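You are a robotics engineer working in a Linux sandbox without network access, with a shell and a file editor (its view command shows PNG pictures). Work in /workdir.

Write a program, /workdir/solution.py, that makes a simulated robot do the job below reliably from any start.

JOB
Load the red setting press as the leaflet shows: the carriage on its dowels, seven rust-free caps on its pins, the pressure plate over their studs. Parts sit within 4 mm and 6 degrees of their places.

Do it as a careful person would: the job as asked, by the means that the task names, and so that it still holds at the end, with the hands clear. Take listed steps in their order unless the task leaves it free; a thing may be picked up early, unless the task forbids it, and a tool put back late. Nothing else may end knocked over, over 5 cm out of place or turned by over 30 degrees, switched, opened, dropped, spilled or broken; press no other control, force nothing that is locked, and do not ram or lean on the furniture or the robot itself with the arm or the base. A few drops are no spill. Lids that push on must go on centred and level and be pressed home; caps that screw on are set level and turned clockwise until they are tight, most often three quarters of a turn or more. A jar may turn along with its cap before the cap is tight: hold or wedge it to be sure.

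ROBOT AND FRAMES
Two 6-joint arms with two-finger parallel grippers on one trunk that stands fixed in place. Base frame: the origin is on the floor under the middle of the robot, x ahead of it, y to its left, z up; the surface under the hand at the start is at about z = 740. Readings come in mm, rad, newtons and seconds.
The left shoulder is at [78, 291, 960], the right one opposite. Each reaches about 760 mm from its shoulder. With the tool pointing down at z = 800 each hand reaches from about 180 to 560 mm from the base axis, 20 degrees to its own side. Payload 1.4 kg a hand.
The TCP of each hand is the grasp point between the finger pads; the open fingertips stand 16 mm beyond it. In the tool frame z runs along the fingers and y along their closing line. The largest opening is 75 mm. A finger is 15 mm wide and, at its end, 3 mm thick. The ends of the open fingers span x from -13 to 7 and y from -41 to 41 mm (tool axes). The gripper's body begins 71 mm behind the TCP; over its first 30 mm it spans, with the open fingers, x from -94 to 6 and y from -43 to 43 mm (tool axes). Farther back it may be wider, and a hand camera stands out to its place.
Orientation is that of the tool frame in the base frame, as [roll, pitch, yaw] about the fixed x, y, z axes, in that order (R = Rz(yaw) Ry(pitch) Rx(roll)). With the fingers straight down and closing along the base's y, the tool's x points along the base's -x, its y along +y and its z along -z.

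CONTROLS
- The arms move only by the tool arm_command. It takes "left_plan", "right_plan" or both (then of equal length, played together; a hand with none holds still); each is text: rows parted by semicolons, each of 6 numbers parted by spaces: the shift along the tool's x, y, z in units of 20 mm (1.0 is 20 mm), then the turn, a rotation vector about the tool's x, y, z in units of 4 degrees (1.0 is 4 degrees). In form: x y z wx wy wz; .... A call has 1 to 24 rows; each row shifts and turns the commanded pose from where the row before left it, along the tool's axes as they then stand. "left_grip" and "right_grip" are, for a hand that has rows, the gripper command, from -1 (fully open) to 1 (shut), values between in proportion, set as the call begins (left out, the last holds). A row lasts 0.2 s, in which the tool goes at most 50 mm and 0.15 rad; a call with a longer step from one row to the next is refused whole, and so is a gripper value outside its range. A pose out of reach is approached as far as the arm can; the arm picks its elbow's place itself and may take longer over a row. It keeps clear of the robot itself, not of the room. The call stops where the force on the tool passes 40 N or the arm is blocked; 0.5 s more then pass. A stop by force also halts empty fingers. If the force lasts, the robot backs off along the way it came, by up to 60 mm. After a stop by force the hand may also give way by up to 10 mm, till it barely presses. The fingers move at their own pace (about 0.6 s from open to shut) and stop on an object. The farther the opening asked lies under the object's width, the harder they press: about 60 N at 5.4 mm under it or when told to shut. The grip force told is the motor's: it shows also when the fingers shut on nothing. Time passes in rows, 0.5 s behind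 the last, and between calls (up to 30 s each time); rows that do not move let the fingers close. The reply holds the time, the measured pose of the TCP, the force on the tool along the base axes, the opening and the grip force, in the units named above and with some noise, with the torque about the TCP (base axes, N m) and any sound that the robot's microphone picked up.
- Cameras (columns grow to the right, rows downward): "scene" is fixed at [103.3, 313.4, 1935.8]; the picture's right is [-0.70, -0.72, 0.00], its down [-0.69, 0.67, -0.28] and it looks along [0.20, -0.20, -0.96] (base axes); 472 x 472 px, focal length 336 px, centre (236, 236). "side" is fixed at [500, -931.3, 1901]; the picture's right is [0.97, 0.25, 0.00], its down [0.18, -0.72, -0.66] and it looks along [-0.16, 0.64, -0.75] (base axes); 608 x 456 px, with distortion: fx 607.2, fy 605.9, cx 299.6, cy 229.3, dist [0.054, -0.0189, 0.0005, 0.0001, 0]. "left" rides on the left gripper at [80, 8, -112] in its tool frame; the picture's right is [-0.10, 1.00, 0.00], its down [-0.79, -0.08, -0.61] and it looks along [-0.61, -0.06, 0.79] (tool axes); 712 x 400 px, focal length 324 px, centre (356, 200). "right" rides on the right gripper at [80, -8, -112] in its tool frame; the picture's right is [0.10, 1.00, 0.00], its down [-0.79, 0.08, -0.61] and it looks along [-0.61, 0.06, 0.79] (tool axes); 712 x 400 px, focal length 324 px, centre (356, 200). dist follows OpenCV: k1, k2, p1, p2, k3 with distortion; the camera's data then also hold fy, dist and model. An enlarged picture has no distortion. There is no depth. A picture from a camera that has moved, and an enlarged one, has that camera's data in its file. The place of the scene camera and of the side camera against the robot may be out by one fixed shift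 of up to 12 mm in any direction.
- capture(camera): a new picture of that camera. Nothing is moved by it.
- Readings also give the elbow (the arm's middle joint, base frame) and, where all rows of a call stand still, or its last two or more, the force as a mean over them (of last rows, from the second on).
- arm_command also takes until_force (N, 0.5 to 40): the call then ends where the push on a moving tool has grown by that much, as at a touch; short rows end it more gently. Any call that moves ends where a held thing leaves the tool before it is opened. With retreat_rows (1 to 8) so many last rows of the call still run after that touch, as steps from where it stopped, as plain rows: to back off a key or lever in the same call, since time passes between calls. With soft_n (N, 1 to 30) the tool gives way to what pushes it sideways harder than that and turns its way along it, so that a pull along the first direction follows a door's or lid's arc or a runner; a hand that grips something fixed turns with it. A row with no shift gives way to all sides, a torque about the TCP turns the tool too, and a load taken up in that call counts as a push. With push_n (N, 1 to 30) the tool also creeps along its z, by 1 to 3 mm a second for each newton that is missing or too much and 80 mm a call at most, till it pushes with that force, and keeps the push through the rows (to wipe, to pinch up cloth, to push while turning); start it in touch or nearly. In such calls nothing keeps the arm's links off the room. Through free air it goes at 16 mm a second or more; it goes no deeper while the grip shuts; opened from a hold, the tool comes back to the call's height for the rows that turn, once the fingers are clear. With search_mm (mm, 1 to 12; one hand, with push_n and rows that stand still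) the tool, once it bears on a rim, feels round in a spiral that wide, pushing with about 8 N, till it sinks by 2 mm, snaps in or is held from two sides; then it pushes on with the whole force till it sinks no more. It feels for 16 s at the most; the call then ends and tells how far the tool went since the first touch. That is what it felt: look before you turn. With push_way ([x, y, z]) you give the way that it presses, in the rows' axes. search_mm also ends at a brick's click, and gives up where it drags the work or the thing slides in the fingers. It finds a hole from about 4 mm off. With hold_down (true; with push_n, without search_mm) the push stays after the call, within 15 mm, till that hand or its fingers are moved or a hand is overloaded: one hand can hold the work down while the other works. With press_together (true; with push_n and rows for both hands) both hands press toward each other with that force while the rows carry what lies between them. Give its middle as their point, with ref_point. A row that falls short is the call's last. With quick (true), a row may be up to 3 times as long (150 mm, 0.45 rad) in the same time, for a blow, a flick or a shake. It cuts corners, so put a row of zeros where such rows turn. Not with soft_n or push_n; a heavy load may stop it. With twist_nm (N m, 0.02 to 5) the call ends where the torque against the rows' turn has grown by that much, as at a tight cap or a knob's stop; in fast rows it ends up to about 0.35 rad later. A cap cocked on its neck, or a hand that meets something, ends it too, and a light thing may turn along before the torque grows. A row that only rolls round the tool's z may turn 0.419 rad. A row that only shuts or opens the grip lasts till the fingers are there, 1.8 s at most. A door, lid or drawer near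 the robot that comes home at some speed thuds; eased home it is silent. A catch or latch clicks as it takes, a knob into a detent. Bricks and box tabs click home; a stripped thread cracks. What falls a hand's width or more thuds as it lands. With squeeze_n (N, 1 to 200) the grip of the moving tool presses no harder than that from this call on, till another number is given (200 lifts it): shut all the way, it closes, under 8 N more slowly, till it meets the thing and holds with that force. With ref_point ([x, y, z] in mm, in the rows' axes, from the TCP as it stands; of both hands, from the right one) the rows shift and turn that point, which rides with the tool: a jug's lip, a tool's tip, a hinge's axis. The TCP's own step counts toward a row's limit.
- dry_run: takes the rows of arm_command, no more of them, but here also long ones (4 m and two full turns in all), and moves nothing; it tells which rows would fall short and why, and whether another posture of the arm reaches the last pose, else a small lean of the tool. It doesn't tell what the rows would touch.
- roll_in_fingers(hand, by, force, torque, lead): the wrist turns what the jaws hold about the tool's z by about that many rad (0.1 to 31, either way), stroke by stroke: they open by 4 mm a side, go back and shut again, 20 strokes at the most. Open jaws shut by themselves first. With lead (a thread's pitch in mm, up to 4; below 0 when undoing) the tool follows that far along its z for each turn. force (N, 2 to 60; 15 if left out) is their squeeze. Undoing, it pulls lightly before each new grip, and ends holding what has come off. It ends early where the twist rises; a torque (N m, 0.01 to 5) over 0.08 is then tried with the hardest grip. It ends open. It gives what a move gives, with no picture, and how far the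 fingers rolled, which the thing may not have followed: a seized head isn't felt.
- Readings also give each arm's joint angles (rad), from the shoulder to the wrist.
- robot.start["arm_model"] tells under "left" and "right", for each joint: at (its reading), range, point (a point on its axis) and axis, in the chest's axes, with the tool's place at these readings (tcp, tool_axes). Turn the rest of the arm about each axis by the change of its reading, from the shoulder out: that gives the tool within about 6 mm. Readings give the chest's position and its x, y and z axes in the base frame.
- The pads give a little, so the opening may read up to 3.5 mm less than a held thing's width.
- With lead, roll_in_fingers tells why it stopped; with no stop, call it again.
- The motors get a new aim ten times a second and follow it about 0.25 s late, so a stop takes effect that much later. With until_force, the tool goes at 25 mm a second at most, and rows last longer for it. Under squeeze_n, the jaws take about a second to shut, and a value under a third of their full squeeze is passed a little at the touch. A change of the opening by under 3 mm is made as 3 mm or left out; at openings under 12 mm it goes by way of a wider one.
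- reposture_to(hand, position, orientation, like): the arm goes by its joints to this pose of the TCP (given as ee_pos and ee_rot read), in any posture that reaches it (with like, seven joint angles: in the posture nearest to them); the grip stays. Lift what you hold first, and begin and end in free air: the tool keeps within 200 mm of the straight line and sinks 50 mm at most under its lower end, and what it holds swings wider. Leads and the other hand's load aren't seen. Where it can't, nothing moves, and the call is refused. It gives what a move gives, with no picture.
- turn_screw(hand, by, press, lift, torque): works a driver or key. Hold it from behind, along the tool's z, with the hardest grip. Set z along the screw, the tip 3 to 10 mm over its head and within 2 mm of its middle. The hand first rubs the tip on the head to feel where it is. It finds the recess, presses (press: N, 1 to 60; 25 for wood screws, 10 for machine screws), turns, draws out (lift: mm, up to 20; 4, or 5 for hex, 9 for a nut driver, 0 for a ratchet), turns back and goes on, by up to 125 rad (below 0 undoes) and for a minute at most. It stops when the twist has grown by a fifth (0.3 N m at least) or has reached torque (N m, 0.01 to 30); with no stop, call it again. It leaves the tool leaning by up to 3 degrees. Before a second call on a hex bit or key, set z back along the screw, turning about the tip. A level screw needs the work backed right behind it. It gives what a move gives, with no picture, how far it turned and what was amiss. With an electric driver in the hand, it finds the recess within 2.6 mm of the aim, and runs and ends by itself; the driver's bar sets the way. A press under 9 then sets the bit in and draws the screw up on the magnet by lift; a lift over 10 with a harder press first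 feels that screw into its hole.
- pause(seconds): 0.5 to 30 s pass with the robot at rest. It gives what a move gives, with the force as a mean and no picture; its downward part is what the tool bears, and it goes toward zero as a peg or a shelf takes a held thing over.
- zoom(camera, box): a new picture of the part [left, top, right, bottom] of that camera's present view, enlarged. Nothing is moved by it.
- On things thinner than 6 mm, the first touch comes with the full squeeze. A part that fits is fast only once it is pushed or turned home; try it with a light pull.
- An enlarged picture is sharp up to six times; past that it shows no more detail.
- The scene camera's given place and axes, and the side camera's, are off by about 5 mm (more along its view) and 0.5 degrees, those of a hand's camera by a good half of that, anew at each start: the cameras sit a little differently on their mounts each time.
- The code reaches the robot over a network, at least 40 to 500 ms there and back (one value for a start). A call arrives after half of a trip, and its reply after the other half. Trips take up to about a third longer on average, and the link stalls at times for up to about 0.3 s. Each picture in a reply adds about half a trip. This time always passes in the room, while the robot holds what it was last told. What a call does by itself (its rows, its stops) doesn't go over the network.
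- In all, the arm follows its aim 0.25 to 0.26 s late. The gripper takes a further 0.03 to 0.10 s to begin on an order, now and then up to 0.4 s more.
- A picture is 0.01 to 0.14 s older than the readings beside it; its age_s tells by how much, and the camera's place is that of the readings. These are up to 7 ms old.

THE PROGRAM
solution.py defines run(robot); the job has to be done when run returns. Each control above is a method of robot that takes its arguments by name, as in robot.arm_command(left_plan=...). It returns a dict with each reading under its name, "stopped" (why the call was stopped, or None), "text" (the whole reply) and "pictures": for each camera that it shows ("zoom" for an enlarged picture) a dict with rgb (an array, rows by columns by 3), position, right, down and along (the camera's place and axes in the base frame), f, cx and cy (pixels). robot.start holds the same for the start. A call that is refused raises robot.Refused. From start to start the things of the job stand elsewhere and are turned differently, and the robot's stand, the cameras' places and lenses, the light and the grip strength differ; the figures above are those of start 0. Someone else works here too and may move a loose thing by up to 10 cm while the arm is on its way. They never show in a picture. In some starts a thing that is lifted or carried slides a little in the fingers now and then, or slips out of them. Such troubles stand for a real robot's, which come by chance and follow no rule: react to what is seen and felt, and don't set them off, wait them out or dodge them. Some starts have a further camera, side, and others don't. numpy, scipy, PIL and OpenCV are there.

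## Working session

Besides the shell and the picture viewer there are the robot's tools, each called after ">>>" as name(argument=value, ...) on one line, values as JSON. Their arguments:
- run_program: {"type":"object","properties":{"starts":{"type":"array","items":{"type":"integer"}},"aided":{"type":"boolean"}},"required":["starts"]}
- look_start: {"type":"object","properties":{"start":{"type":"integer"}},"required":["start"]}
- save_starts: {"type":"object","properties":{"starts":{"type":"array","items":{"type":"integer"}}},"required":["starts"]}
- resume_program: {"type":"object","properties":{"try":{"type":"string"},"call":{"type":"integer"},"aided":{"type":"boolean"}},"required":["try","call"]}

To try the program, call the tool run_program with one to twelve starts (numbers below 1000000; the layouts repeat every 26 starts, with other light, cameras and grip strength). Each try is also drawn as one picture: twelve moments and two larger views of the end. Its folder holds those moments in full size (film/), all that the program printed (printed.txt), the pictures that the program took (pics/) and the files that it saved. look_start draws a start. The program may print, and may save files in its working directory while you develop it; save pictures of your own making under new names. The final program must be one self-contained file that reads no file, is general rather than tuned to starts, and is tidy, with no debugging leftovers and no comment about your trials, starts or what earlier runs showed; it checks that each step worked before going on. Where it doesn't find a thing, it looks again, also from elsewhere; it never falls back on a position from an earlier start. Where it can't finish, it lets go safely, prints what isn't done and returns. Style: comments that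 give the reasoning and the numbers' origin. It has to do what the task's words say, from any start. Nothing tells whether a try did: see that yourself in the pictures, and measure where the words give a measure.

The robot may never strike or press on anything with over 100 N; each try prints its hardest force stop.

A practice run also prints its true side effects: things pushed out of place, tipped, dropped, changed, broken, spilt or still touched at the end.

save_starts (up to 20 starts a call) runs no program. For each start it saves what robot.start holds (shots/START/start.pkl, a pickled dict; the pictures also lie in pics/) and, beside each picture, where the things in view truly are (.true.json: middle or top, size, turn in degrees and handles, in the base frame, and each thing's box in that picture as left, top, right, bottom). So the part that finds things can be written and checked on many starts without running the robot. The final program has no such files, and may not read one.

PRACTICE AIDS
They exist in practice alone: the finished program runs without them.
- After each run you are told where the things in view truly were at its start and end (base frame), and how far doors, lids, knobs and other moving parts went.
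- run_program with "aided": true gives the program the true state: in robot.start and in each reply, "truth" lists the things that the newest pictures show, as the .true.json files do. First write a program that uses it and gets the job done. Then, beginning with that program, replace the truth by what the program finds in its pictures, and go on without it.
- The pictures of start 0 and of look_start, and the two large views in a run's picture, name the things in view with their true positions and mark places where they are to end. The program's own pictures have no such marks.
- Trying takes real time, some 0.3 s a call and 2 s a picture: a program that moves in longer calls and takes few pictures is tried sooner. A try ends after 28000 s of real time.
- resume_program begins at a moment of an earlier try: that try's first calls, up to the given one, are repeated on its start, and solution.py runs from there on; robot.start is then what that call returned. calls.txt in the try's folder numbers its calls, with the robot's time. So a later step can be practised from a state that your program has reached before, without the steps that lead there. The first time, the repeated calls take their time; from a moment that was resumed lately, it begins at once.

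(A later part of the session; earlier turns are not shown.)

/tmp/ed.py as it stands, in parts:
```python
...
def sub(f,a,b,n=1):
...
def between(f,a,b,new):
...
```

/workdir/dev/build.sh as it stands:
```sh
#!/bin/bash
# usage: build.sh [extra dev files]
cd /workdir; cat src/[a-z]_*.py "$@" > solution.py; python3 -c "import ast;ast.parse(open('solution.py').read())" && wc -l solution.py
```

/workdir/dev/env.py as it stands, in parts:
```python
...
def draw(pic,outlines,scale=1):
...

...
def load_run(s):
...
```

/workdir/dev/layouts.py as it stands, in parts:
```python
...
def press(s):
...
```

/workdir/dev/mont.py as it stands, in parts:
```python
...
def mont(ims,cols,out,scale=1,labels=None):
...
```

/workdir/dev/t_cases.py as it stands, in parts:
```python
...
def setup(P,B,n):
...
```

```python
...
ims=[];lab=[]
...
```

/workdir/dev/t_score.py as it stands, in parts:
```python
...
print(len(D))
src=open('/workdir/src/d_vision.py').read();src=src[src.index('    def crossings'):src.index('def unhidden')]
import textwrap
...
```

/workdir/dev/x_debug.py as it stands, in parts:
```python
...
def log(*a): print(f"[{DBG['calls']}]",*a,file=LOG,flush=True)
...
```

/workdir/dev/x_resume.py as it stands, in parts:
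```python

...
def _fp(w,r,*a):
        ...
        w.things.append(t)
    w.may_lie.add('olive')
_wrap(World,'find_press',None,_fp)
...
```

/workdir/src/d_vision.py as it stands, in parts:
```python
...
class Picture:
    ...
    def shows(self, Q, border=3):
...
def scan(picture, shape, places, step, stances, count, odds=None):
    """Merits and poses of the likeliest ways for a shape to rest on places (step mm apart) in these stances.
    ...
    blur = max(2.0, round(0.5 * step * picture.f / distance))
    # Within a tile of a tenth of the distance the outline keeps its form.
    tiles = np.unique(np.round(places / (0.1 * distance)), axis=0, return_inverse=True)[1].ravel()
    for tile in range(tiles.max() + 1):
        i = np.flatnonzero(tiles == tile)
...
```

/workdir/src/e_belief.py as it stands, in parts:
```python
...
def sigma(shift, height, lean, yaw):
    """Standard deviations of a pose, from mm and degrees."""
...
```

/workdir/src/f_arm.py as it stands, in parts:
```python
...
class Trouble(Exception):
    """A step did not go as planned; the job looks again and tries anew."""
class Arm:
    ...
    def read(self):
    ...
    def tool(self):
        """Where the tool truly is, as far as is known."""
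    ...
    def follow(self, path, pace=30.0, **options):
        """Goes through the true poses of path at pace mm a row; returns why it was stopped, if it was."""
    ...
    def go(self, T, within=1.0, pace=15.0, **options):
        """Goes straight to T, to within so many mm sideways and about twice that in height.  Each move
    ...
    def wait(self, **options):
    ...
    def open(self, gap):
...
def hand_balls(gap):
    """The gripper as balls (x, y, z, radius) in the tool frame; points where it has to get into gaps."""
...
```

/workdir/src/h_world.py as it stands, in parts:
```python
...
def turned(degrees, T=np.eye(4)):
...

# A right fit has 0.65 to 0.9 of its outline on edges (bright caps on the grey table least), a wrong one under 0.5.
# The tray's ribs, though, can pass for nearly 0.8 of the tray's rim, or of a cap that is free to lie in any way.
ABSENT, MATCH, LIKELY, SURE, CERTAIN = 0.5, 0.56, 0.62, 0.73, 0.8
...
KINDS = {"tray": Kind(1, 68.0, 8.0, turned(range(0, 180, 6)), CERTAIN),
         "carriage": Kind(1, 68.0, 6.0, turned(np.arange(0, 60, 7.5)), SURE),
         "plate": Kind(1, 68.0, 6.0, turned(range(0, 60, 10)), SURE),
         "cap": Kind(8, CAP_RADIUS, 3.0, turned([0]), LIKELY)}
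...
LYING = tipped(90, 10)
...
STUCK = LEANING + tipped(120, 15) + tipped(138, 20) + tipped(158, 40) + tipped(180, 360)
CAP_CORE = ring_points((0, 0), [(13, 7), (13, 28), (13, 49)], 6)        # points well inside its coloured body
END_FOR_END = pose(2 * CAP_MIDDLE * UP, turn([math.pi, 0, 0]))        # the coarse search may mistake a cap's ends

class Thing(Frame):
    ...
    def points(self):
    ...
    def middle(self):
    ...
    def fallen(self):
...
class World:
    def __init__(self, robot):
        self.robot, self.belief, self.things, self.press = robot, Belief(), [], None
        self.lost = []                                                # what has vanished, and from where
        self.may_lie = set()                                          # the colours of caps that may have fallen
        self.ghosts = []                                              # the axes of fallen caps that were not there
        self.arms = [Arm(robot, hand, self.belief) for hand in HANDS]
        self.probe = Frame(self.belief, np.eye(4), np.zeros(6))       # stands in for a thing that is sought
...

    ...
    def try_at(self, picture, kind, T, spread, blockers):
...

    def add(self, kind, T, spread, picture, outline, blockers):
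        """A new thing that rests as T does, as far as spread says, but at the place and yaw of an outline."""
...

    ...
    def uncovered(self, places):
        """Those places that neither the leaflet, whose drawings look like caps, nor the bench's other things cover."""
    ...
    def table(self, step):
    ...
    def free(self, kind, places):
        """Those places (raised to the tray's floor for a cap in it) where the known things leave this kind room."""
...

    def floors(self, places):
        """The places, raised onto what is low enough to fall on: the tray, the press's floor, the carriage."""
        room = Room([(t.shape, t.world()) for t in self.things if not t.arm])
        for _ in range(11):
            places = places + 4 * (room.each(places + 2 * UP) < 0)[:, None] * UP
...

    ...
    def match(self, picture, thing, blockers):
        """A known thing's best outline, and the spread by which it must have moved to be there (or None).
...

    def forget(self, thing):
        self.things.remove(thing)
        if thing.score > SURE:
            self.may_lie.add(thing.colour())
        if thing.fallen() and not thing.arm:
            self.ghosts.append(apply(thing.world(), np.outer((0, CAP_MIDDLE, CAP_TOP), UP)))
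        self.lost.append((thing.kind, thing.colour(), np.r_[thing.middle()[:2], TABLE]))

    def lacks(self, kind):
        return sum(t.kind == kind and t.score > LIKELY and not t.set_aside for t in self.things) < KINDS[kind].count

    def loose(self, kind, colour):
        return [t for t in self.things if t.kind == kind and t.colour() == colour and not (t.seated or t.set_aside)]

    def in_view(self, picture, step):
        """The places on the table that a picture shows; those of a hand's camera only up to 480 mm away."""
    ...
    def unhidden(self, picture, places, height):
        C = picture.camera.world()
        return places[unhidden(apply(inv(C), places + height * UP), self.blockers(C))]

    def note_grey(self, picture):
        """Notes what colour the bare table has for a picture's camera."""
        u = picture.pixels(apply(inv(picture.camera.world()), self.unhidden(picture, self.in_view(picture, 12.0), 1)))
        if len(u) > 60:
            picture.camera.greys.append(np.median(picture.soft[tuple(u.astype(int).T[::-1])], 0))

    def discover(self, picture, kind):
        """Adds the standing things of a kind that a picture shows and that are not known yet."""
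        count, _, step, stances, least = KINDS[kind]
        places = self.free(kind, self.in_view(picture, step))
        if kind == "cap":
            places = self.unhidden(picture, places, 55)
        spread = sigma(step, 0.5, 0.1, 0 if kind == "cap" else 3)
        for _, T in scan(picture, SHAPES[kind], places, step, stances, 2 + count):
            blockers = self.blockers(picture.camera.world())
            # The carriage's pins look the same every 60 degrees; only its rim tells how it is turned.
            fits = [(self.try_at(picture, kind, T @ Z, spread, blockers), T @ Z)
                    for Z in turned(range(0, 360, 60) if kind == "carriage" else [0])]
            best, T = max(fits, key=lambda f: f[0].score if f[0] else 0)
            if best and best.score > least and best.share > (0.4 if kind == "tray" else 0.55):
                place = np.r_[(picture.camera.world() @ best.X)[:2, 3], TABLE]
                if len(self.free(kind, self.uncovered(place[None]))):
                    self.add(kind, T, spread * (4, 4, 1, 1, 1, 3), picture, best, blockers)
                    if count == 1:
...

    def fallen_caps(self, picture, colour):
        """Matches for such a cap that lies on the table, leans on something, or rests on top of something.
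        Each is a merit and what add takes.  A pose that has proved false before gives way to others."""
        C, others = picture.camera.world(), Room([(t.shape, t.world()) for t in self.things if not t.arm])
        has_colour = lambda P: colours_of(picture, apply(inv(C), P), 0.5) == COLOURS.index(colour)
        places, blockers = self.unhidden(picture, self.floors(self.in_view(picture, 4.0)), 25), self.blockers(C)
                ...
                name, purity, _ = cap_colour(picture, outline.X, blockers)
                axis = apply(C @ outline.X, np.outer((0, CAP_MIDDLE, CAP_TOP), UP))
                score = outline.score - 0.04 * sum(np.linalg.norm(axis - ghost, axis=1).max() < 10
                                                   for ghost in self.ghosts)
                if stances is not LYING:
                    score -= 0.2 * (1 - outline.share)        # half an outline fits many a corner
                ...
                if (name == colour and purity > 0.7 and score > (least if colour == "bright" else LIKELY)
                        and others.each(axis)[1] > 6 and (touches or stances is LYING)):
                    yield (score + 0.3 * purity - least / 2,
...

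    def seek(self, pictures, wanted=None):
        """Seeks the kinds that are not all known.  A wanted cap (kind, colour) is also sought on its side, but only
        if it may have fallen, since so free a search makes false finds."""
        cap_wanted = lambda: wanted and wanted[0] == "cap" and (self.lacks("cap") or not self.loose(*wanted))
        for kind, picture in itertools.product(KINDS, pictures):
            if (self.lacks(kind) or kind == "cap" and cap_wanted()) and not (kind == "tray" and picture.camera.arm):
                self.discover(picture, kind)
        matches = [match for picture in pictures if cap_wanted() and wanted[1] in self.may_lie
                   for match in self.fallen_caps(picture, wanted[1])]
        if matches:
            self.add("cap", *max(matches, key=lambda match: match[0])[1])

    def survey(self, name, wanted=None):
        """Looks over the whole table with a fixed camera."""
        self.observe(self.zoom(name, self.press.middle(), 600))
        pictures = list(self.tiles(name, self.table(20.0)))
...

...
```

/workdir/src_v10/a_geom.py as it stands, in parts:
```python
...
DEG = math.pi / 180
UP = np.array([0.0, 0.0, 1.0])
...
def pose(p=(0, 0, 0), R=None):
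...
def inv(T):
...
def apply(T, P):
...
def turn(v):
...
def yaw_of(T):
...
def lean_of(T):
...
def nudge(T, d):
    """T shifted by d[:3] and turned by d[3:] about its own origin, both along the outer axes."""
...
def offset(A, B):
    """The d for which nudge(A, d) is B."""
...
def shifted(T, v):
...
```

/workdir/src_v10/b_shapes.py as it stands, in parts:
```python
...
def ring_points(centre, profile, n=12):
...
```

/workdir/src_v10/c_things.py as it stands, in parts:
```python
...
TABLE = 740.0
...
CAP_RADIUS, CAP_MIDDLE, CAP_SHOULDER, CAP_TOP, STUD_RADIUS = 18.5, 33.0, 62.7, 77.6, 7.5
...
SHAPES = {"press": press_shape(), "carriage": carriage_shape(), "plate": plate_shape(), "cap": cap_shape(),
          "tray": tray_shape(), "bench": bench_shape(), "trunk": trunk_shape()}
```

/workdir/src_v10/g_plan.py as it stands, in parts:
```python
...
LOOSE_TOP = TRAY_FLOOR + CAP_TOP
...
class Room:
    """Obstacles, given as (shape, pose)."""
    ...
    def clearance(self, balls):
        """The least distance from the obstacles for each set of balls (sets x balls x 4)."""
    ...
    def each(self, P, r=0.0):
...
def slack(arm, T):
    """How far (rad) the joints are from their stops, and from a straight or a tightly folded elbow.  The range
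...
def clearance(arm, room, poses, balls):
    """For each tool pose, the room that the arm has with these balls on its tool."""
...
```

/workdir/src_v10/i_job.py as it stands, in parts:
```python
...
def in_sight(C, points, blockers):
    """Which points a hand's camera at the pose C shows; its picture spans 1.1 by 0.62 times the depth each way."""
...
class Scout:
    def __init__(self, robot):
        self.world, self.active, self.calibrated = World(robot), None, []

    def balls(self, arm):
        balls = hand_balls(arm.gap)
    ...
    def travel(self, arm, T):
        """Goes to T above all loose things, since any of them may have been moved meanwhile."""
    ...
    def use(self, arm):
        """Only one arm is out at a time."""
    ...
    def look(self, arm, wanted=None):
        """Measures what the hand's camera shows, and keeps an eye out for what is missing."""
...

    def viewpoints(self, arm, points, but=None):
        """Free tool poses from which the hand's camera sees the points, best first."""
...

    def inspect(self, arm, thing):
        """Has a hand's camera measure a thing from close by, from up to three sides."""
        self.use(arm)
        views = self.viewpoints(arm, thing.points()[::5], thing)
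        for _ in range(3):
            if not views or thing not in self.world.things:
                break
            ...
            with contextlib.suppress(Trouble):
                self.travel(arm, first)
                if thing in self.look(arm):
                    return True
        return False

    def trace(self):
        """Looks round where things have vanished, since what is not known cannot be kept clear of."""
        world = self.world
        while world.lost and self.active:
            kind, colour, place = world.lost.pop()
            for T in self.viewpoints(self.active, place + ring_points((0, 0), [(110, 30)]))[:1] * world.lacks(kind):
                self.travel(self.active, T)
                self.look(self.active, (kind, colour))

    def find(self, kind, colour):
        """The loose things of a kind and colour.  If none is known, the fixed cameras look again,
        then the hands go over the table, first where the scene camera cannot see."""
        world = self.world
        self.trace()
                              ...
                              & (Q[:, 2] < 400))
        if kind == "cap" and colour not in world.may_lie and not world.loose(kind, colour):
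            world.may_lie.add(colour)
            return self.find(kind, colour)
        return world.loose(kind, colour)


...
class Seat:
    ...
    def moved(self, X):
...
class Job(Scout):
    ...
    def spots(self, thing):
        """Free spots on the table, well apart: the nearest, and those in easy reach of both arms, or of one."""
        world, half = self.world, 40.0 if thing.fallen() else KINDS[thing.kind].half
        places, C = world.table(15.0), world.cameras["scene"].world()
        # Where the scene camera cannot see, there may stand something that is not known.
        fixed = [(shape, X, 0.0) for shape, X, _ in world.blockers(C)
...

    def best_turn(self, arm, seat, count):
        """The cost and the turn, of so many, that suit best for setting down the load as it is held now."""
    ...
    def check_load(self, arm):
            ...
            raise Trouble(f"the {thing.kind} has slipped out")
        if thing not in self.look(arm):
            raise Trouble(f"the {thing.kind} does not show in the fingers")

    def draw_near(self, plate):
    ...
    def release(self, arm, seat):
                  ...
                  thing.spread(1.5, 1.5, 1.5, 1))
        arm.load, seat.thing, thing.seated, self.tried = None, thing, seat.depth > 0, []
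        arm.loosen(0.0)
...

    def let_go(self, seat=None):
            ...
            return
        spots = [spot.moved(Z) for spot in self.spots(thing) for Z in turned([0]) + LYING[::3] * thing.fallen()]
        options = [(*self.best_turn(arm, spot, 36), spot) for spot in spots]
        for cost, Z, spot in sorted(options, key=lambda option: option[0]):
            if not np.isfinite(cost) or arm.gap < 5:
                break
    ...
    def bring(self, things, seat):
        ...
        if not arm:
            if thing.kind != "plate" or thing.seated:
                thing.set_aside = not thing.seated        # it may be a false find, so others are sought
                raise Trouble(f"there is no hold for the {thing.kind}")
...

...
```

View /tmp/a.png

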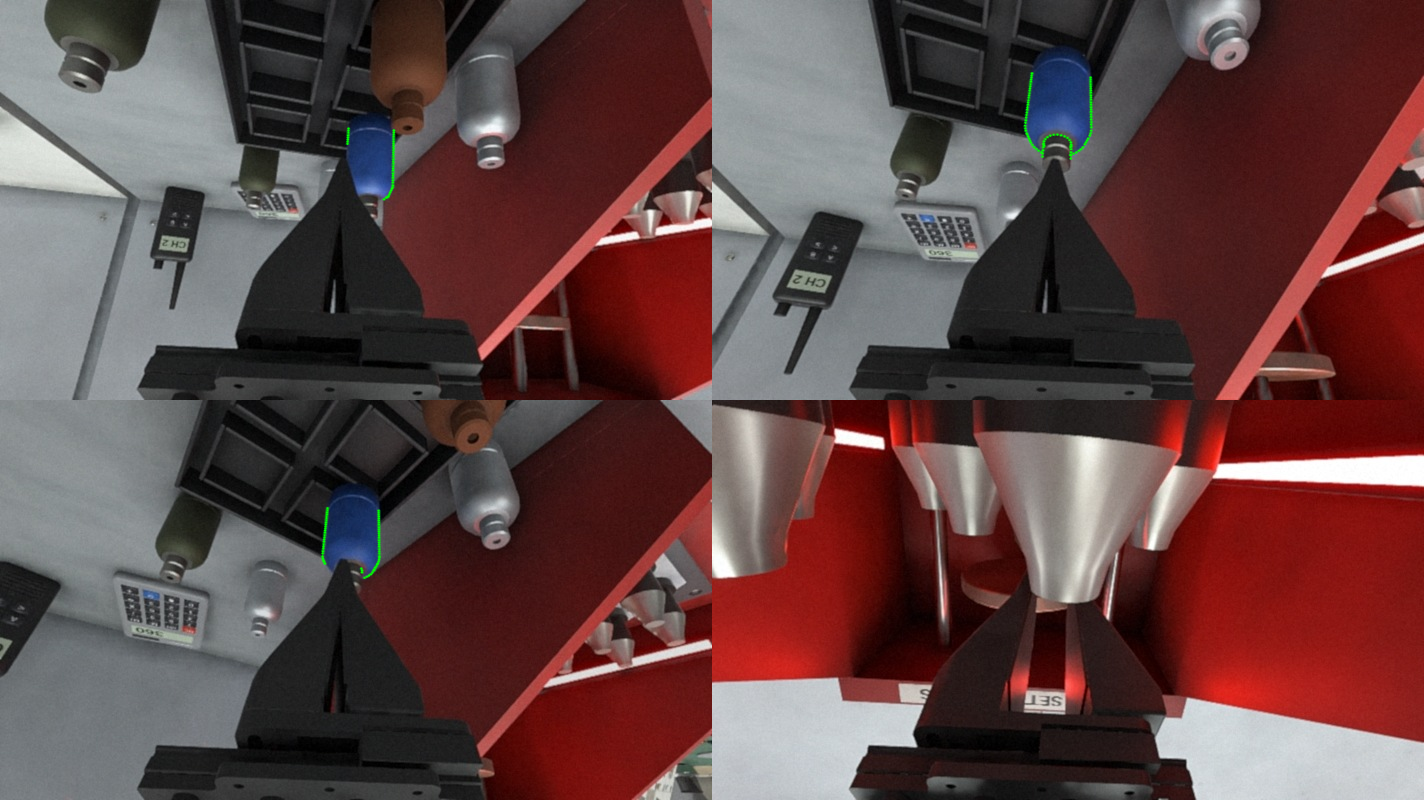

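```bash
cd /workdir; cat > /tmp/e.py <<'EOF'
exec(open('dev/ed.py').read())
f='h_world.py'
sub(f,'''# A right fit has 0.65''','''def tilted(degrees, count):
    """Poses that lean by so much about the origin, in so many directions."""
    return [pose(R=turn(axis)) for axis in ring_points((0, 0), [(degrees * DEG, 0)], count)]


# A right fit has 0.65''')
sub(f,'''CAP_CORE = ''','''ASKEW = tilted(0, 1) + tilted(14, 6) + tilted(28, 12)        # a carriage or a plate that has dropped onto something
CAP_CORE = ''')
sub(f,'''        self.lost = []                                                # what has vanished, and from where
        self.may_lie = set()                                          # the colours of caps that may have fallen
        self.ghosts = []                                              # the axes of fallen caps that were not there
''','''        self.lost = []                                                # what has just vanished, and from where
        self.may_lie = {}                                             # by kind and colour: where one may have fallen
        self.ghosts = []                                              # the axes of caps that were not there
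''')
between(f,'    def forget(self, thing):','    def lacks','''    def forget(self, thing):
        self.things.remove(thing)
        sort, place = (thing.kind, thing.colour()), np.r_[thing.middle()[:2], TABLE]
        self.lost.append((sort, place))
        if thing.score > SURE:
            self.may_lie[sort] = place
        if thing.kind == "cap" and not thing.arm:
            self.ghosts.append(apply(thing.world(), CAP_AXIS))

    def refuted(self, T):
        """How often a cap has proved not to be at the pose T."""
        return sum(np.linalg.norm(apply(T, CAP_AXIS) - ghost, axis=1).max() < 10 for ghost in self.ghosts)

''')
sub(f,'''END_FOR_END =''','''CAP_AXIS = np.outer((0, CAP_MIDDLE, CAP_TOP), UP)
END_FOR_END =''')
between(f,'            blockers = self.blockers(picture.camera.world())\n            # The carriage','    def fallen_caps','''            C = picture.camera.world()
            blockers = self.blockers(C)
            best, T = self.try_turns(picture, kind, T, spread, blockers)
            # From afar, a cap on top of something passes for one that stands lower and farther off.
            if (best and best.score - 0.1 * self.refuted(C @ best.X) > least
                    and best.share > (0.4 if kind == "tray" else 0.55)
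                    and len(self.free(kind, self.uncovered(np.r_[(C @ best.X)[:2, 3], TABLE][None])))):
                self.add(kind, T, spread * (4, 4, 1, 1, 1, 3), picture, best, blockers)
                if count == 1:
                    return

    def fallen_parts(self, picture, kind):
        """Matches for a carriage or a plate that has dropped onto something, at most as high as the seated caps and
        within 130 mm of where it was lost.  Each is a merit and what add takes."""
        _, half, step, stances, least = KINDS[kind]
        places, others, blockers = self.in_view(picture, step), self.resting(), self.blockers(picture.camera.world())
        places = places[np.linalg.norm(places - self.may_lie[kind, None], axis=1) < 130]
        places = np.vstack([places + height * UP for height in range(15, 141, 25)])
        places = self.unhidden(picture, places[(others.each(places + 4 * UP) > 0) & (others.each(places, half) < 0)], 9)
        spread = sigma(5, 10, 6, 4)
        for _, T in scan(picture, SHAPES[kind], places, step, [A @ Z for A in ASKEW for Z in stances], 5):
            best, T = self.try_turns(picture, kind, T, spread, blockers)
            if best and best.score > least and best.share > 0.4:
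                yield best.score, (T, 2 * spread, picture, best, blockers)

''')
sub(f,'''    def add(self, kind, T, spread''','''    def try_turns(self, picture, kind, T, spread, blockers):
        """The best outline near T, and the pose that it was sought from.  The carriage's pins look the same every
        60 degrees; only its rim tells how it is turned."""
        fits = [(self.try_at(picture, kind, T @ Z, spread, blockers), T @ Z)
                for Z in turned(range(0, 360, 60) if kind == "carriage" else [0])]
        return max(fits, key=lambda f: f[0].score if f[0] else 0)

    def add(self, kind, T, spread''')
sub(f,'''    def floors(self, places):
        """The places, raised onto what is low enough to fall on: the tray, the press's floor, the carriage."""
        room = Room([(t.shape, t.world()) for t in self.things if not t.arm])
''','''    def resting(self):
        """The things that no hand holds, as obstacles."""
        return Room([(t.shape, t.world()) for t in self.things if not t.arm])

    def floors(self, places):
        """The places, raised onto what is low enough to fall on: the tray, the press's floor, the carriage."""
        room = self.resting()
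''')
sub(f,'''        Each is a merit and what add takes.  A pose that has proved false before gives way to others."""
        C, others = picture.camera.world(), Room([(t.shape, t.world()) for t in self.things if not t.arm])
''','''        A pose that has proved false before gives way to others."""
        C, others = picture.camera.world(), self.resting()
''')
sub(f,'''                axis = apply(C @ outline.X, np.outer((0, CAP_MIDDLE, CAP_TOP), UP))
                score = outline.score - 0.04 * sum(np.linalg.norm(axis - ghost, axis=1).max() < 10
                                                   for ghost in self.ghosts)
''','''                score = outline.score - 0.04 * self.refuted(C @ outline.X)
''')
sub(f,'others.each(axis)[1] > 6','others.each(apply(C @ outline.X, CAP_AXIS))[1] > 6')
between(f,'    def seek(self','    def survey','''    def seek(self, pictures, wanted=None):
        """Seeks the kinds that are not all known.  What is wanted (kind, colour) is also sought askew or on its side,
        but only if it may have fallen, since so free a search makes false finds."""
        missing = lambda kind: self.lacks(kind) or wanted and wanted[0] == kind and not self.loose(*wanted)
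        for kind, picture in itertools.product(KINDS, pictures):
            if missing(kind) and not (kind == "tray" and picture.camera.arm):
                self.discover(picture, kind)
        if wanted in self.may_lie and wanted[0] != "tray" and missing(wanted[0]):
            kind, colour = wanted
            matches = [match for picture in pictures for match in
                       (self.fallen_caps(picture, colour) if kind == "cap" else self.fallen_parts(picture, kind))]
            if matches:
                self.add(kind, *max(matches, key=lambda match: match[0])[1])

''')
f='i_job.py'
sub(f,'''        self.world, self.active, self.calibrated = World(robot), None, []
''','''        self.world, self.active, self.calibrated = World(robot), None, []
        self.viewed = []        # the hands' poses from which lost things have been sought
''')
sub(f,'''    def viewpoints(self, arm''','''    def look_from(self, arm, T, wanted=None):
        """Shut fingers hide the middle of the picture, so they are opened if there is room."""
        self.use(arm)
        self.travel(arm, T)
        if arm.gap < 20 and clearance(arm, self.world.room(arm, cover=True), [arm.tool()], hand_balls(60))[0] > 8:
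            arm.open(60)
        return self.look(arm, wanted)

    def viewpoints(self, arm''')
sub(f,'''                self.travel(arm, first)
                if thing in self.look(arm):
''','''                if thing in self.look_from(arm, first):
''')
between(f,'    def trace(self):','    def find(self','''    def trace(self):
        """Looks round where things have vanished, since what is not known cannot be kept clear of.
        A view that has been tried before gives way to one from another side."""
        world, arm = self.world, self.active
        while world.lost and arm:
            sort, place = world.lost.pop()
            views = self.viewpoints(arm, place + ring_points((0, 0), [(110, 30)])) if world.lacks(sort[0]) else []
            if views:
                T = min(views, key=lambda T: sum(np.linalg.norm((T - old)[:3, 3]) < 70 for old in self.viewed))
                self.viewed.append(T)
                self.look_from(arm, T, sort)

''')
sub(f,'''                    self.use(arm)
                    self.travel(arm, T)
                    self.look(arm, (kind, colour))
''','''                    self.look_from(arm, T, (kind, colour))
''')
sub(f,'''        if kind == "cap" and colour not in world.may_lie and not world.loose(kind, colour):
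            world.may_lie.add(colour)
''','''        if (kind, colour) not in world.may_lie and not world.loose(kind, colour):
            world.may_lie[kind, colour] = world.press.world()[:3, 3]
''')
sub(f,'''        world, half = self.world, 40.0 if thing.fallen() else KINDS[thing.kind].half
        places, C = world.table(15.0), world.cameras["scene"].world()
''','''        world, may_lie = self.world, thing.kind == "cap" and (thing.arm or thing.fallen())
        half = CAP_TOP / 2 if may_lie else KINDS[thing.kind].half
        places, C = world.table(15.0), world.cameras["scene"].world()
''')
sub(f,'''        if thing not in self.look(arm):
            raise Trouble(f"the {thing.kind} does not show in the fingers")
''','''        # Low over the carriage, a pin may hide it from the camera; then the fingers' gap has to do.
        C = arm.camera.world()
        if thing not in self.look(arm) and in_sight(C, thing.points(), self.world.blockers(C, thing)).mean() > 0.3:
            raise Trouble(f"the {thing.kind} does not show in the fingers")
''')
sub(f,'''arm.load, seat.thing, thing.seated, self.tried = None, thing, seat.depth > 0, []''','''arm.load, seat.thing, thing.seated, self.tried, self.viewed = None, thing, seat.depth > 0, [], []''')
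sub(f,'''        spots = [spot.moved(Z) for spot in self.spots(thing) for Z in turned([0]) + LYING[::3] * thing.fallen()]
        options = [(*self.best_turn(arm, spot, 36), spot) for spot in spots]
        for cost, Z, spot in sorted(options, key=lambda option: option[0]):
''','''        stances = turned([0]) + LYING[::3] * (thing.kind == "cap")        # a cap is laid down only if it has to be
        spots = [spot.moved(Z) for spot in self.spots(thing) for Z in stances]
        options = [(*self.best_turn(arm, spot, 36), spot) for spot in spots]
        for cost, Z, spot in sorted(options, key=lambda option: option[0] + 6 * lean_of(option[2].T)):
''')
sub(f,'''            if thing.kind != "plate" or thing.seated:
''','''            if thing.kind != "plate" or thing.world()[2, 3] > TABLE + 5:
''')
EOF
python3 /tmp/e.py; sed -i "s/w.may_lie.add('olive')/w.may_lie['cap','olive']=w.press.T[:3,3]/" dev/x_resume.py; awk 'length>120{print FILENAME": "FNR}' src/*.py
cat > /tmp/t.py <<'EOF'
exec(open('/workdir/dev/t_cases.py').read().split("if __name__=='__main__':\n    ims")[0])
P,B=load_run('043_start629');ims=[]
for n in range(44,76):
    w,pic,hand=setup(P,B,n);w.may_lie['carriage',None]=apply(w.press.T,(-10,40,0));t0=time.time()
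    if not pic.shows(apply(inv(pic.camera.world()),apply(w.press.T,[(0,20,50)])),10)[0]: continue
    ms=list(w.fallen_parts(pic,'carriage'))
    print(n,P[n][1],f'{time.time()-t0:.0f}s',[(round(m,2),round(a[3].share,2),(X:=inv(w.press.T)@pic.camera.T@a[3].X)[:3,3].round(),round(yaw_of(X)/DEG),round(lean_of(X)/DEG)) for m,a in ms],flush=True)
    ims.append(draw(pic,[a[3] for m,a in sorted(ms,key=lambda m:-m[0])[:1]]))
mont(ims,3,'/tmp/a.png',.7)
EOF
python3 /tmp/t.py | sed 's/np.float64//g;s/array//g'
```

```text
44 left 184s [(0.85, (0.89), ([ 5., 26., 46.]), -2, 8), (0.85, (0.88), ([ 5., 26., 46.]), -2, 8)]
45 fixed 23s [(0.88, (1.0), ([ 1., 27., 60.]), -2, 8), (0.75, (1.0), ([ 2., 27., 60.]), -121, 8), (0.88, (1.0), ([ 2., 27., 57.]), -2, 8), (0.74, (1.0), ([ 2., 27., 57.]), 58, 8), (0.88, (1.0), ([ 2., 27., 59.]), -2, 8)]
53 fixed 26s [(0.88, (1.0), ([ 2., 27., 58.]), -2, 8), (0.87, (1.0), ([ 2., 27., 58.]), -2, 8), (0.87, (0.93), ([ 2., 27., 57.]), -2, 8), (0.87, (1.0), ([ 3., 27., 57.]), -2, 8), (0.89, (1.0), ([ 2., 27., 57.]), -2, 8)]
54 fixed 19s [(0.89, (0.65), ([ 2., 27., 58.]), -2, 8), (0.89, (0.64), ([ 2., 27., 59.]), -2, 8), (0.89, (0.64), ([ 2., 27., 60.]), -2, 8)]
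61 fixed 15s [(0.91, (0.96), ([10., 17., 59.]), -2, 8), (0.91, (0.96), ([ 9., 20., 54.]), -2, 8), (0.87, (0.96), ([13.,  9., 70.]), -2, 8), (0.89, (0.96), ([11., 13., 64.]), -2, 8)]
62 fixed 14s []
66 fixed 18s [(0.9, (0.96), ([ 9., 19., 56.]), -2, 8), (0.9, (0.96), ([10., 17., 59.]), -2, 8), (0.89, (0.96), ([11., 16., 60.]), -2, 8)]
70 fixed 18s [(0.9, (0.96), ([10., 18., 57.]), -2, 8), (0.9, (0.96), ([ 9., 19., 56.]), -2, 8), (0.89, (0.96), ([10., 17., 59.]), -2, 8)]
```

```bash
cd /workdir; cat > /tmp/e.py <<'EOF'
exec(open('dev/ed.py').read())
sub('d_vision.py','''    # Within a tile of a tenth of the distance the outline keeps its form.
    tiles = np.unique(np.round(places / (0.1 * distance)), axis=0, return_inverse=True)[1].ravel()
''','''    # Within a tile of a tenth of the distance, or of a few steps, the outline keeps its form well enough.
    tiles = np.unique(np.round(places / max(0.1 * distance, 8 * step)), axis=0, return_inverse=True)[1].ravel()
''')
EOF
python3 /tmp/e.py
cat > dev/x_flat.py <<'EOF'

# ---- test: the carriage (or the plate) is let go on its way over the press and has to be recovered
KIND=globals().get('KIND','carriage');DROPS=[3]
_lower=Job.lower
def _lw(s,arm,seat,goal):
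    t=arm.load;w=s.world
    if t.kind==KIND and seat.depth and DROPS[0]:
        rng=np.random.default_rng(int(time.time()*1000)%100000);R=w.press.world()[:3,:3]
        for _ in range(60):
            d=R@np.r_[rng.uniform(-130,10),rng.uniform(-80,80),rng.uniform(0,30)]*rng.choice([.4,1,1])
            T=shifted(arm.tool(),d);T=shifted(T,UP*max(0,TABLE+LOOSE_TOP+12-t.points()[:,2].min()-d[2]))
            if slack(arm,T)>.05 and clearance(arm,w.room(arm),[T],s.balls(arm))[0]>10: break
        else: return _lower(s,arm,seat,goal)
        DROPS[0]-=1;back=arm.tool();arm.go(T,3)
        arm.follow([nudge(T,offset(T,back)*min(1,15/np.linalg.norm(d)))],pace=15.,**{arm.hand+'_grip':-0.3});arm.wait();arm.open(0);arm.picture()
        log('FORCED DROP',inv(w.press.world())[:3,:3]@d,[(apply(inv(w.press.world()),x['centre']).round(),x['tilt']) for x in DBG['truth'] or [] if KIND in x['name']])
        s.check_load(arm)
    return _lower(s,arm,seat,goal)
Job.lower=_lw
_fill2=Job.fill
def _f2(s,seat,kind,colour=None):
    _fill2(s,seat,kind,colour)
    if kind==KIND: raise Trouble(f'test over, drops left {DROPS[0]}')
Job.fill=_f2
_vp=Scout.viewpoints;_find=Scout.find
def _fd(s,*a): DBG['c0']=DBG['calls'];return _find(s,*a)
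def _v(s,*a,**k):
    if DBG['calls']>DBG.get('c0',1e9)+70 and sys._getframe(1).f_code.co_name=='find': raise RuntimeError('enough')
    return _vp(s,*a,**k)
Scout.viewpoints=_v;Scout.find=_fd
EOF
dev/build.sh dev/x_debug.py dev/x_flat.py
```

```text
2169 solution.py
```

>>> run_program(starts=[640,642,644,647], aided=true)

```text
start 640: the program ran to its end; ended at 364 s after 143 calls; force stops 0; side effects: none; picture: runs/044_start640/film.png
truly, at the start (base frame, mm): setting carriage middle [409.0, 284.0, 769.0], turned 121.0 degrees; blue datum cap middle [717.0, -200.0, 779.0], turned 13.0 degrees; olive trial cap middle [353.0, -4.0, 779.0], turned 59.0 degrees; bright trial cap middle [396.0, -276.0, 785.0], turned -90.0 degrees; olive trial cap middle [634.0, -152.0, 779.0], turned 133.0 degrees; bright trial cap middle [377.0, -103.0, 779.0], turned 154.0 degrees; olive trial cap middle [443.0, -407.0, 779.0], turned 23.0 degrees; bright trial cap middle [479.0, -347.0, 779.0], turned -176.0 degrees; pressure plate middle [616.0, 296.0, 758.0], turned 2.0 degrees; corroded trial cap middle [459.0, -213.0, 785.0], turned -90.0 degrees; trial tray middle [490.0, -245.0, 755.0], turned -90.0 degrees; laundry crate middle [500.0, -695.0, 775.0], turned -90.0 degrees
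truly, at the end (base frame, mm): setting carriage middle [506.0, 30.0, 803.0], turned -90.0 degrees; blue datum cap middle [717.0, -200.0, 779.0], turned 13.0 degrees; olive trial cap middle [353.0, -4.0, 779.0], turned 59.0 degrees; bright trial cap middle [396.0, -276.0, 785.0], turned -90.0 degrees; olive trial cap middle [634.0, -152.0, 779.0], turned 133.0 degrees; bright trial cap middle [377.0, -103.0, 779.0], turned 154.0 degrees; olive trial cap middle [443.0, -407.0, 779.0], turned 23.0 degrees; bright trial cap middle [479.0, -347.0, 779.0], turned -176.0 degrees; pressure plate middle [616.0, 296.0, 758.0], turned 2.0 degrees
Stopped: test over, drops left 0. Not in place: the carriage, the blue cap of pin 0, the olive cap of pin 1, the olive cap of pin 5, the olive cap of pin 3, the bright cap of pin 6, the bright cap of pin 2, the bright cap of pin 4, the pressure plate.
MB 405 real 525 cpu 236

start 642: the program ran to its end; ended at 392 s after 159 calls; force stops 0; side effects: none; picture: runs/044_start642/film.png
truly, at the start (base frame, mm): setting carriage middle [317.0, 518.0, 769.0], turned 66.0 degrees; blue datum cap middle [687.0, 37.0, 779.0], turned 47.0 degrees; olive trial cap middle [338.0, 53.0, 779.0], turned 68.0 degrees; bright trial cap middle [225.0, -69.0, 779.0], turned -55.0 degrees; olive trial cap middle [523.0, 54.0, 779.0], turned -98.0 degrees; bright trial cap middle [257.0, -157.0, 779.0], turned 37.0 degrees; olive trial cap middle [257.0, 160.0, 779.0], turned 83.0 degrees; bright trial cap middle [228.0, 59.0, 779.0], turned 7.0 degrees; pressure plate middle [522.0, 500.0, 758.0], turned 22.0 degrees; corroded trial cap middle [359.0, -13.0, 785.0], turned -90.0 degrees; trial tray middle [390.0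, -45.0, 755.0], turned -90.0 degrees
truly, at the end (base frame, mm): setting carriage middle [406.0, 230.0, 803.0], turned -90.0 degrees; blue datum cap middle [687.0, 37.0, 779.0], turned 47.0 degrees; olive trial cap middle [338.0, 53.0, 779.0], turned 68.0 degrees; bright trial cap middle [225.0, -69.0, 779.0], turned -55.0 degrees; olive trial cap middle [523.0, 54.0, 779.0], turned -98.0 degrees; bright trial cap middle [257.0, -157.0, 779.0], turned 37.0 degrees; olive trial cap middle [257.0, 160.0, 779.0], turned 83.0 degrees; bright trial cap middle [228.0, 59.0, 779.0], turned 7.0 degrees; pressure plate middle [522.0, 500.0, 758.0], turned 22.0 degrees
Stopped: test over, drops left 0. Not in place: the carriage, the blue cap of pin 0, the olive cap of pin 1, the olive cap of pin 5, the olive cap of pin 3, the bright cap of pin 6, the bright cap of pin 2, the bright cap of pin 4, the pressure plate.
MB 387 real 624 cpu 320

start 644: the program ran to its end; ended at 381 s after 156 calls; force stops 0; side effects: none; picture: runs/044_start644/film.png
truly, at the start (base frame, mm): setting carriage middle [348.0, 533.0, 769.0], turned 53.0 degrees; blue datum cap middle [613.0, -209.0, 779.0], turned -24.0 degrees; olive trial cap middle [294.0, 252.0, 779.0], turned -156.0 degrees; bright trial cap middle [431.0, -204.0, 779.0], turned 133.0 degrees; olive trial cap middle [642.0, -37.0, 779.0], turned -137.0 degrees; bright trial cap middle [295.0, 110.0, 779.0], turned 159.0 degrees; olive trial cap middle [360.0, -254.0, 779.0], turned -25.0 degrees; bright trial cap middle [690.0, -118.0, 779.0], turned 81.0 degrees; pressure plate middle [567.0, 501.0, 758.0], turned -48.0 degrees; laundry crate middle [450.0, -545.0, 775.0], turned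 -90.0 degrees; corroded trial cap middle [408.0, -63.0, 785.0], turned -90.0 degrees; trial tray middle [440.0, -95.0, 755.0], turned -90.0 degrees
truly, at the end (base frame, mm): setting carriage middle [456.0, 180.0, 803.0], turned -90.0 degrees; blue datum cap middle [613.0, -209.0, 779.0], turned -24.0 degrees; olive trial cap middle [294.0, 252.0, 779.0], turned -156.0 degrees; bright trial cap middle [431.0, -204.0, 779.0], turned 133.0 degrees; olive trial cap middle [642.0, -37.0, 779.0], turned -137.0 degrees; bright trial cap middle [295.0, 110.0, 779.0], turned 159.0 degrees; olive trial cap middle [360.0, -254.0, 779.0], turned -25.0 degrees; bright trial cap middle [690.0, -118.0, 779.0], turned 81.0 degrees; pressure plate middle [567.0, 501.0, 758.0], turned -48.0 degrees
Stopped: test over, drops left 0. Not in place: the carriage, the blue cap of pin 0, the olive cap of pin 1, the olive cap of pin 5, the olive cap of pin 3, the bright cap of pin 6, the bright cap of pin 2, the bright cap of pin 4, the pressure plate.
MB 422 real 580 cpu 289

start 647: the program ran to its end; ended at 433 s after 191 calls; force stops 0; side effects: none; picture: runs/044_start647/film.png
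truly, at the start (base frame, mm): setting carriage middle [271.0, 362.0, 769.0], turned 120.0 degrees; blue datum cap middle [365.0, -355.0, 779.0], turned -124.0 degrees; olive trial cap middle [211.0, -345.0, 779.0], turned 133.0 degrees; bright trial cap middle [278.0, -331.0, 779.0], turned -1.0 degrees; olive trial cap middle [231.0, -35.0, 779.0], turned -109.0 degrees; bright trial cap middle [201.0, 35.0, 779.0], turned 57.0 degrees; olive trial cap middle [520.0, -117.0, 779.0], turned -118.0 degrees; bright trial cap middle [564.0, -185.0, 779.0], turned -106.0 degrees; pressure plate middle [459.0, 441.0, 758.0], turned 4.0 degrees; laundry crate middle [350.0, -645.0, 775.0], turned -90.0 degrees; corroded trial cap middle [308.0, -163.0, 785.0], turned -90.0 degrees; trial tray middle [340.0, -195.0, 755.0], turned -90.0 degrees
truly, at the end (base frame, mm): setting carriage middle [356.0, 80.0, 803.0], turned -90.0 degrees; blue datum cap middle [365.0, -355.0, 779.0], turned -124.0 degrees; olive trial cap middle [211.0, -345.0, 779.0], turned 133.0 degrees; bright trial cap middle [278.0, -331.0, 779.0], turned -1.0 degrees; olive trial cap middle [231.0, -35.0, 779.0], turned -109.0 degrees; bright trial cap middle [201.0, 35.0, 779.0], turned 57.0 degrees; olive trial cap middle [520.0, -117.0, 779.0], turned -118.0 degrees; bright trial cap middle [564.0, -185.0, 779.0], turned -106.0 degrees; pressure plate middle [459.0, 441.0, 758.0], turned 4.0 degrees
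Stopped: test over, drops left 0. Not in place: the carriage, the blue cap of pin 0, the olive cap of pin 1, the olive cap of pin 5, the olive cap of pin 3, the bright cap of pin 6, the bright cap of pin 2, the bright cap of pin 4, the pressure plate.
MB 393 real 572 cpu 257
```

```bash
cd /workdir; for s in 640 642 644 647; do echo == $s; sed -n '/FORCED/,$p' runs/044_start$s/log.txt | grep "FORCED\|found\|TROUBLE\|RESULT\|inspected\|relay\|SIDE\|CAUGHT" | grep -v "slipped out\|test over" | cut -c1-130; done; grep -c "" runs/039_start1103/calls.txt; grep -n "grip" runs/039_start1103/calls.txt | tail -8 | cut -c1-150
```

```text
== 640
[54] FORCED DROP [-9.4  5.8 11.1] [(array([-9.,  7., 73.]), 8)]
[59] inspected carri14 True [-12.5   9.6  44.7] yaw -0.8 lean 7.9 TRUE settin [489.0, 39.0, 813.0] y-91.0 t8
[62] inspected carri14 True [-12.6   9.7  44.9] yaw -0.9 lean 7.9 TRUE settin [489.0, 39.0, 813.0] y-91.0 t8
[79] FORCED DROP [-40.8 -16.8   6.2] [(array([-33., -19.,  63.]), 0)]
[83]   found carri24 0.90 [-41.6 -16.7  35.1] yaw -0.3 lean 0.1
[86] inspected carri24 True [-41.4 -16.8  35.3] yaw -0.3 lean 0.0 TRUE settin [465.0, 13.0, 803.0] y-90.0 t0
[103] FORCED DROP [-14.3 -19.6   5.3] [(array([ -8., -20.,  72.]), 7)]
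[111] inspected carri24 False [ 0.2 -0.1 34. ] yaw 0.8 lean 0.0 TRUE settin [490.0, 12.0, 812.0] y-90.0 t7
[113]   found carri25 0.90 [-14.6 -19.7  45.2] yaw 0.2 lean 7.3
[115] inspected carri25 True [-14.  -20.2  44.6] yaw 0.2 lean 7.2 TRUE settin [490.0, 12.0, 812.0] y-90.0 t7
[140] inspected carri25 True [-0.2  0.4 35.3] yaw 0.1 lean 0.1 TRUE settin [506.0, 30.0, 803.0] y-90.0 t0
== 642
[66] FORCED DROP [-61.2  21.6   6.2] [(array([-55.,  19.,  63.]), 0)]
[71]   found carri22 0.89 [-62.4  21.8  35.5] yaw -0.2 lean 0.1
[73] inspected carri22 True [-62.5  21.6  35.5] yaw -0.2 lean 0.1 TRUE settin [344.0, 251.0, 803.0] y-90.0 t0
[90] FORCED DROP [-47.6  30.3   5.6] [(array([-43.,  23.,  63.]), 0)]
[95]   found carri23 0.91 [-49.9  25.3  36.4] yaw -0.0 lean 0.2
[97] inspected carri23 True [-49.3  25.6  35.8] yaw 0.0 lean 0.1 TRUE settin [357.0, 255.0, 803.0] y-90.0 t0
[114] FORCED DROP [-47.1   3.5   4.6] [(array([-41.,   4.,  63.]), 0)]
[118]   found carri24 0.91 [-47.6   7.4  36.2] yaw -0.3 lean 0.2
[121] inspected carri24 True [-47.3   6.8  35.7] yaw -0.3 lean 0.1 TRUE settin [359.0, 236.0, 803.0] y-90.0 t0
[157] inspected carri24 True [-0.6 -0.4 35.7] yaw -0.0 lean 0.1 TRUE settin [406.0, 230.0, 803.0] y-90.0 t0
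== 644
[57] FORCED DROP [-50.4  18.6   7.8] [(array([-49.,  26.,  63.]), 0)]
[62]   found carri24 0.91 [-46.2  27.   35.6] yaw 1.2 lean 0.1
[64] inspected carri24 True [-46.2  27.   35.6] yaw 1.2 lean 0.1 TRUE settin [410.0, 206.0, 803.0] y-89.0 t0
[82] FORCED DROP [ -8.1 -48.7  20.8] [(array([-12., -54.,  73.]), 8)]
[86]   found carri25 0.91 [ -5.3 -53.3  46.4] yaw -3.5 lean 8.4
[89] inspected carri25 True [ -5.8 -54.1  45.8] yaw -3.7 lean 8.3 TRUE settin [446.0, 125.0, 813.0] y-94.0 t8
[107] FORCED DROP [-24.5  -3.6  11.2] [(array([-28.,  -7.,  63.]), 0)]
[115] inspected carri25 False [ 0.1 -0.  34. ] yaw 0.5 lean 0.0 TRUE settin [430.0, 173.0, 803.0] y-93.0 t0
[117]   found carri26 0.92 [-26.2  -6.7  36.3] yaw -2.5 lean 0.1
[120] inspected carri26 True [-25.8  -6.9  35.7] yaw -2.6 lean 0.0 TRUE settin [430.0, 173.0, 803.0] y-93.0 t0
[154] inspected carri26 True [-0.5  0.7 35.6] yaw 0.0 lean 0.2 TRUE settin [456.0, 180.0, 803.0] y-90.0 t0
== 647
[66] FORCED DROP [-38.3 -43.8  19.2] [(array([-29., -38.,  63.]), 0)]
[71]   found carri24 0.86 [-32.1 -36.6  35.8] yaw -1.9 lean 0.2
[85] inspected carri24 True [-33.1 -38.9  36. ] yaw -2.0 lean 0.1 TRUE settin [323.0, 43.0, 803.0] y-92.0 t0
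[104] FORCED DROP [-30.7  11.4   2.8] [(array([-30.,   6.,  63.]), 0)]
[109]   found carri25 0.88 [-29.9   9.8  36.8] yaw 0.2 lean 0.3
[112] inspected carri25 True [-29.6  10.4  35.9] yaw 0.1 lean 0.1 TRUE settin [326.0, 92.0, 803.0] y-90.0 t0
[134] FORCED DROP [-8.5  6.8  5.1] [(array([-16.,  -0.,  73.]), 8)]
[138] inspected carri25 True [-12.    5.3  44.8] yaw -1.3 lean 8.0 TRUE settin [340.0, 86.0, 813.0] y-91.0 t8
[144] inspected carri25 True [-12.1   6.1  44.8] yaw -1.3 lean 7.9 TRUE settin [340.0, 86.0, 813.0] y-91.0 t8
[188] inspected carri25 True [-0.5  0.4 35.6] yaw 0.0 lean 0.1 TRUE settin [356.0, 80.0, 803.0] y-90.0 t0
419
```

```bash
cd /workdir; python3 - <<'EOF'
s=open('dev/x_flat.py').read()
s=s.replace("KIND=globals().get('KIND','carriage');DROPS=[3]","""KIND='carriage';DROPS=[3];DONE=set()
_begin=Scout.begin
def _b(s):
    global KIND
    KIND=('plate','cap')[int(abs(s.world.robot.start['left_ee_pos'][0])*10)%2];log('MODE',KIND);print(KIND);_begin(s)
Scout.begin=_b""")
s=s.replace("if t.kind==KIND and seat.depth and DROPS[0]:","n=sum(x.seated and x.kind=='cap' for x in w.things)\n    if t.kind==KIND and seat.depth and DROPS[0] and (KIND!='cap' or n in (1,3,5) and n not in DONE):")
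s=s.replace("DROPS[0]-=1;","DONE.add(n);DROPS[0]-=1;")
s=s.replace("if KIND in x['name']])","if KIND in x['name'] and (KIND!='cap' or x['tilt']>3 or 790<x['centre'][2]<822 or x['centre'][2]>830)])")
s=s.replace("if kind==KIND: raise","if kind==KIND and (KIND!='cap' or not DROPS[0]): raise")
open('dev/x_flat2.py','w').write(s)
EOF
dev/build.sh dev/x_debug.py dev/x_flat2.py
```

```text
2175 solution.py
```

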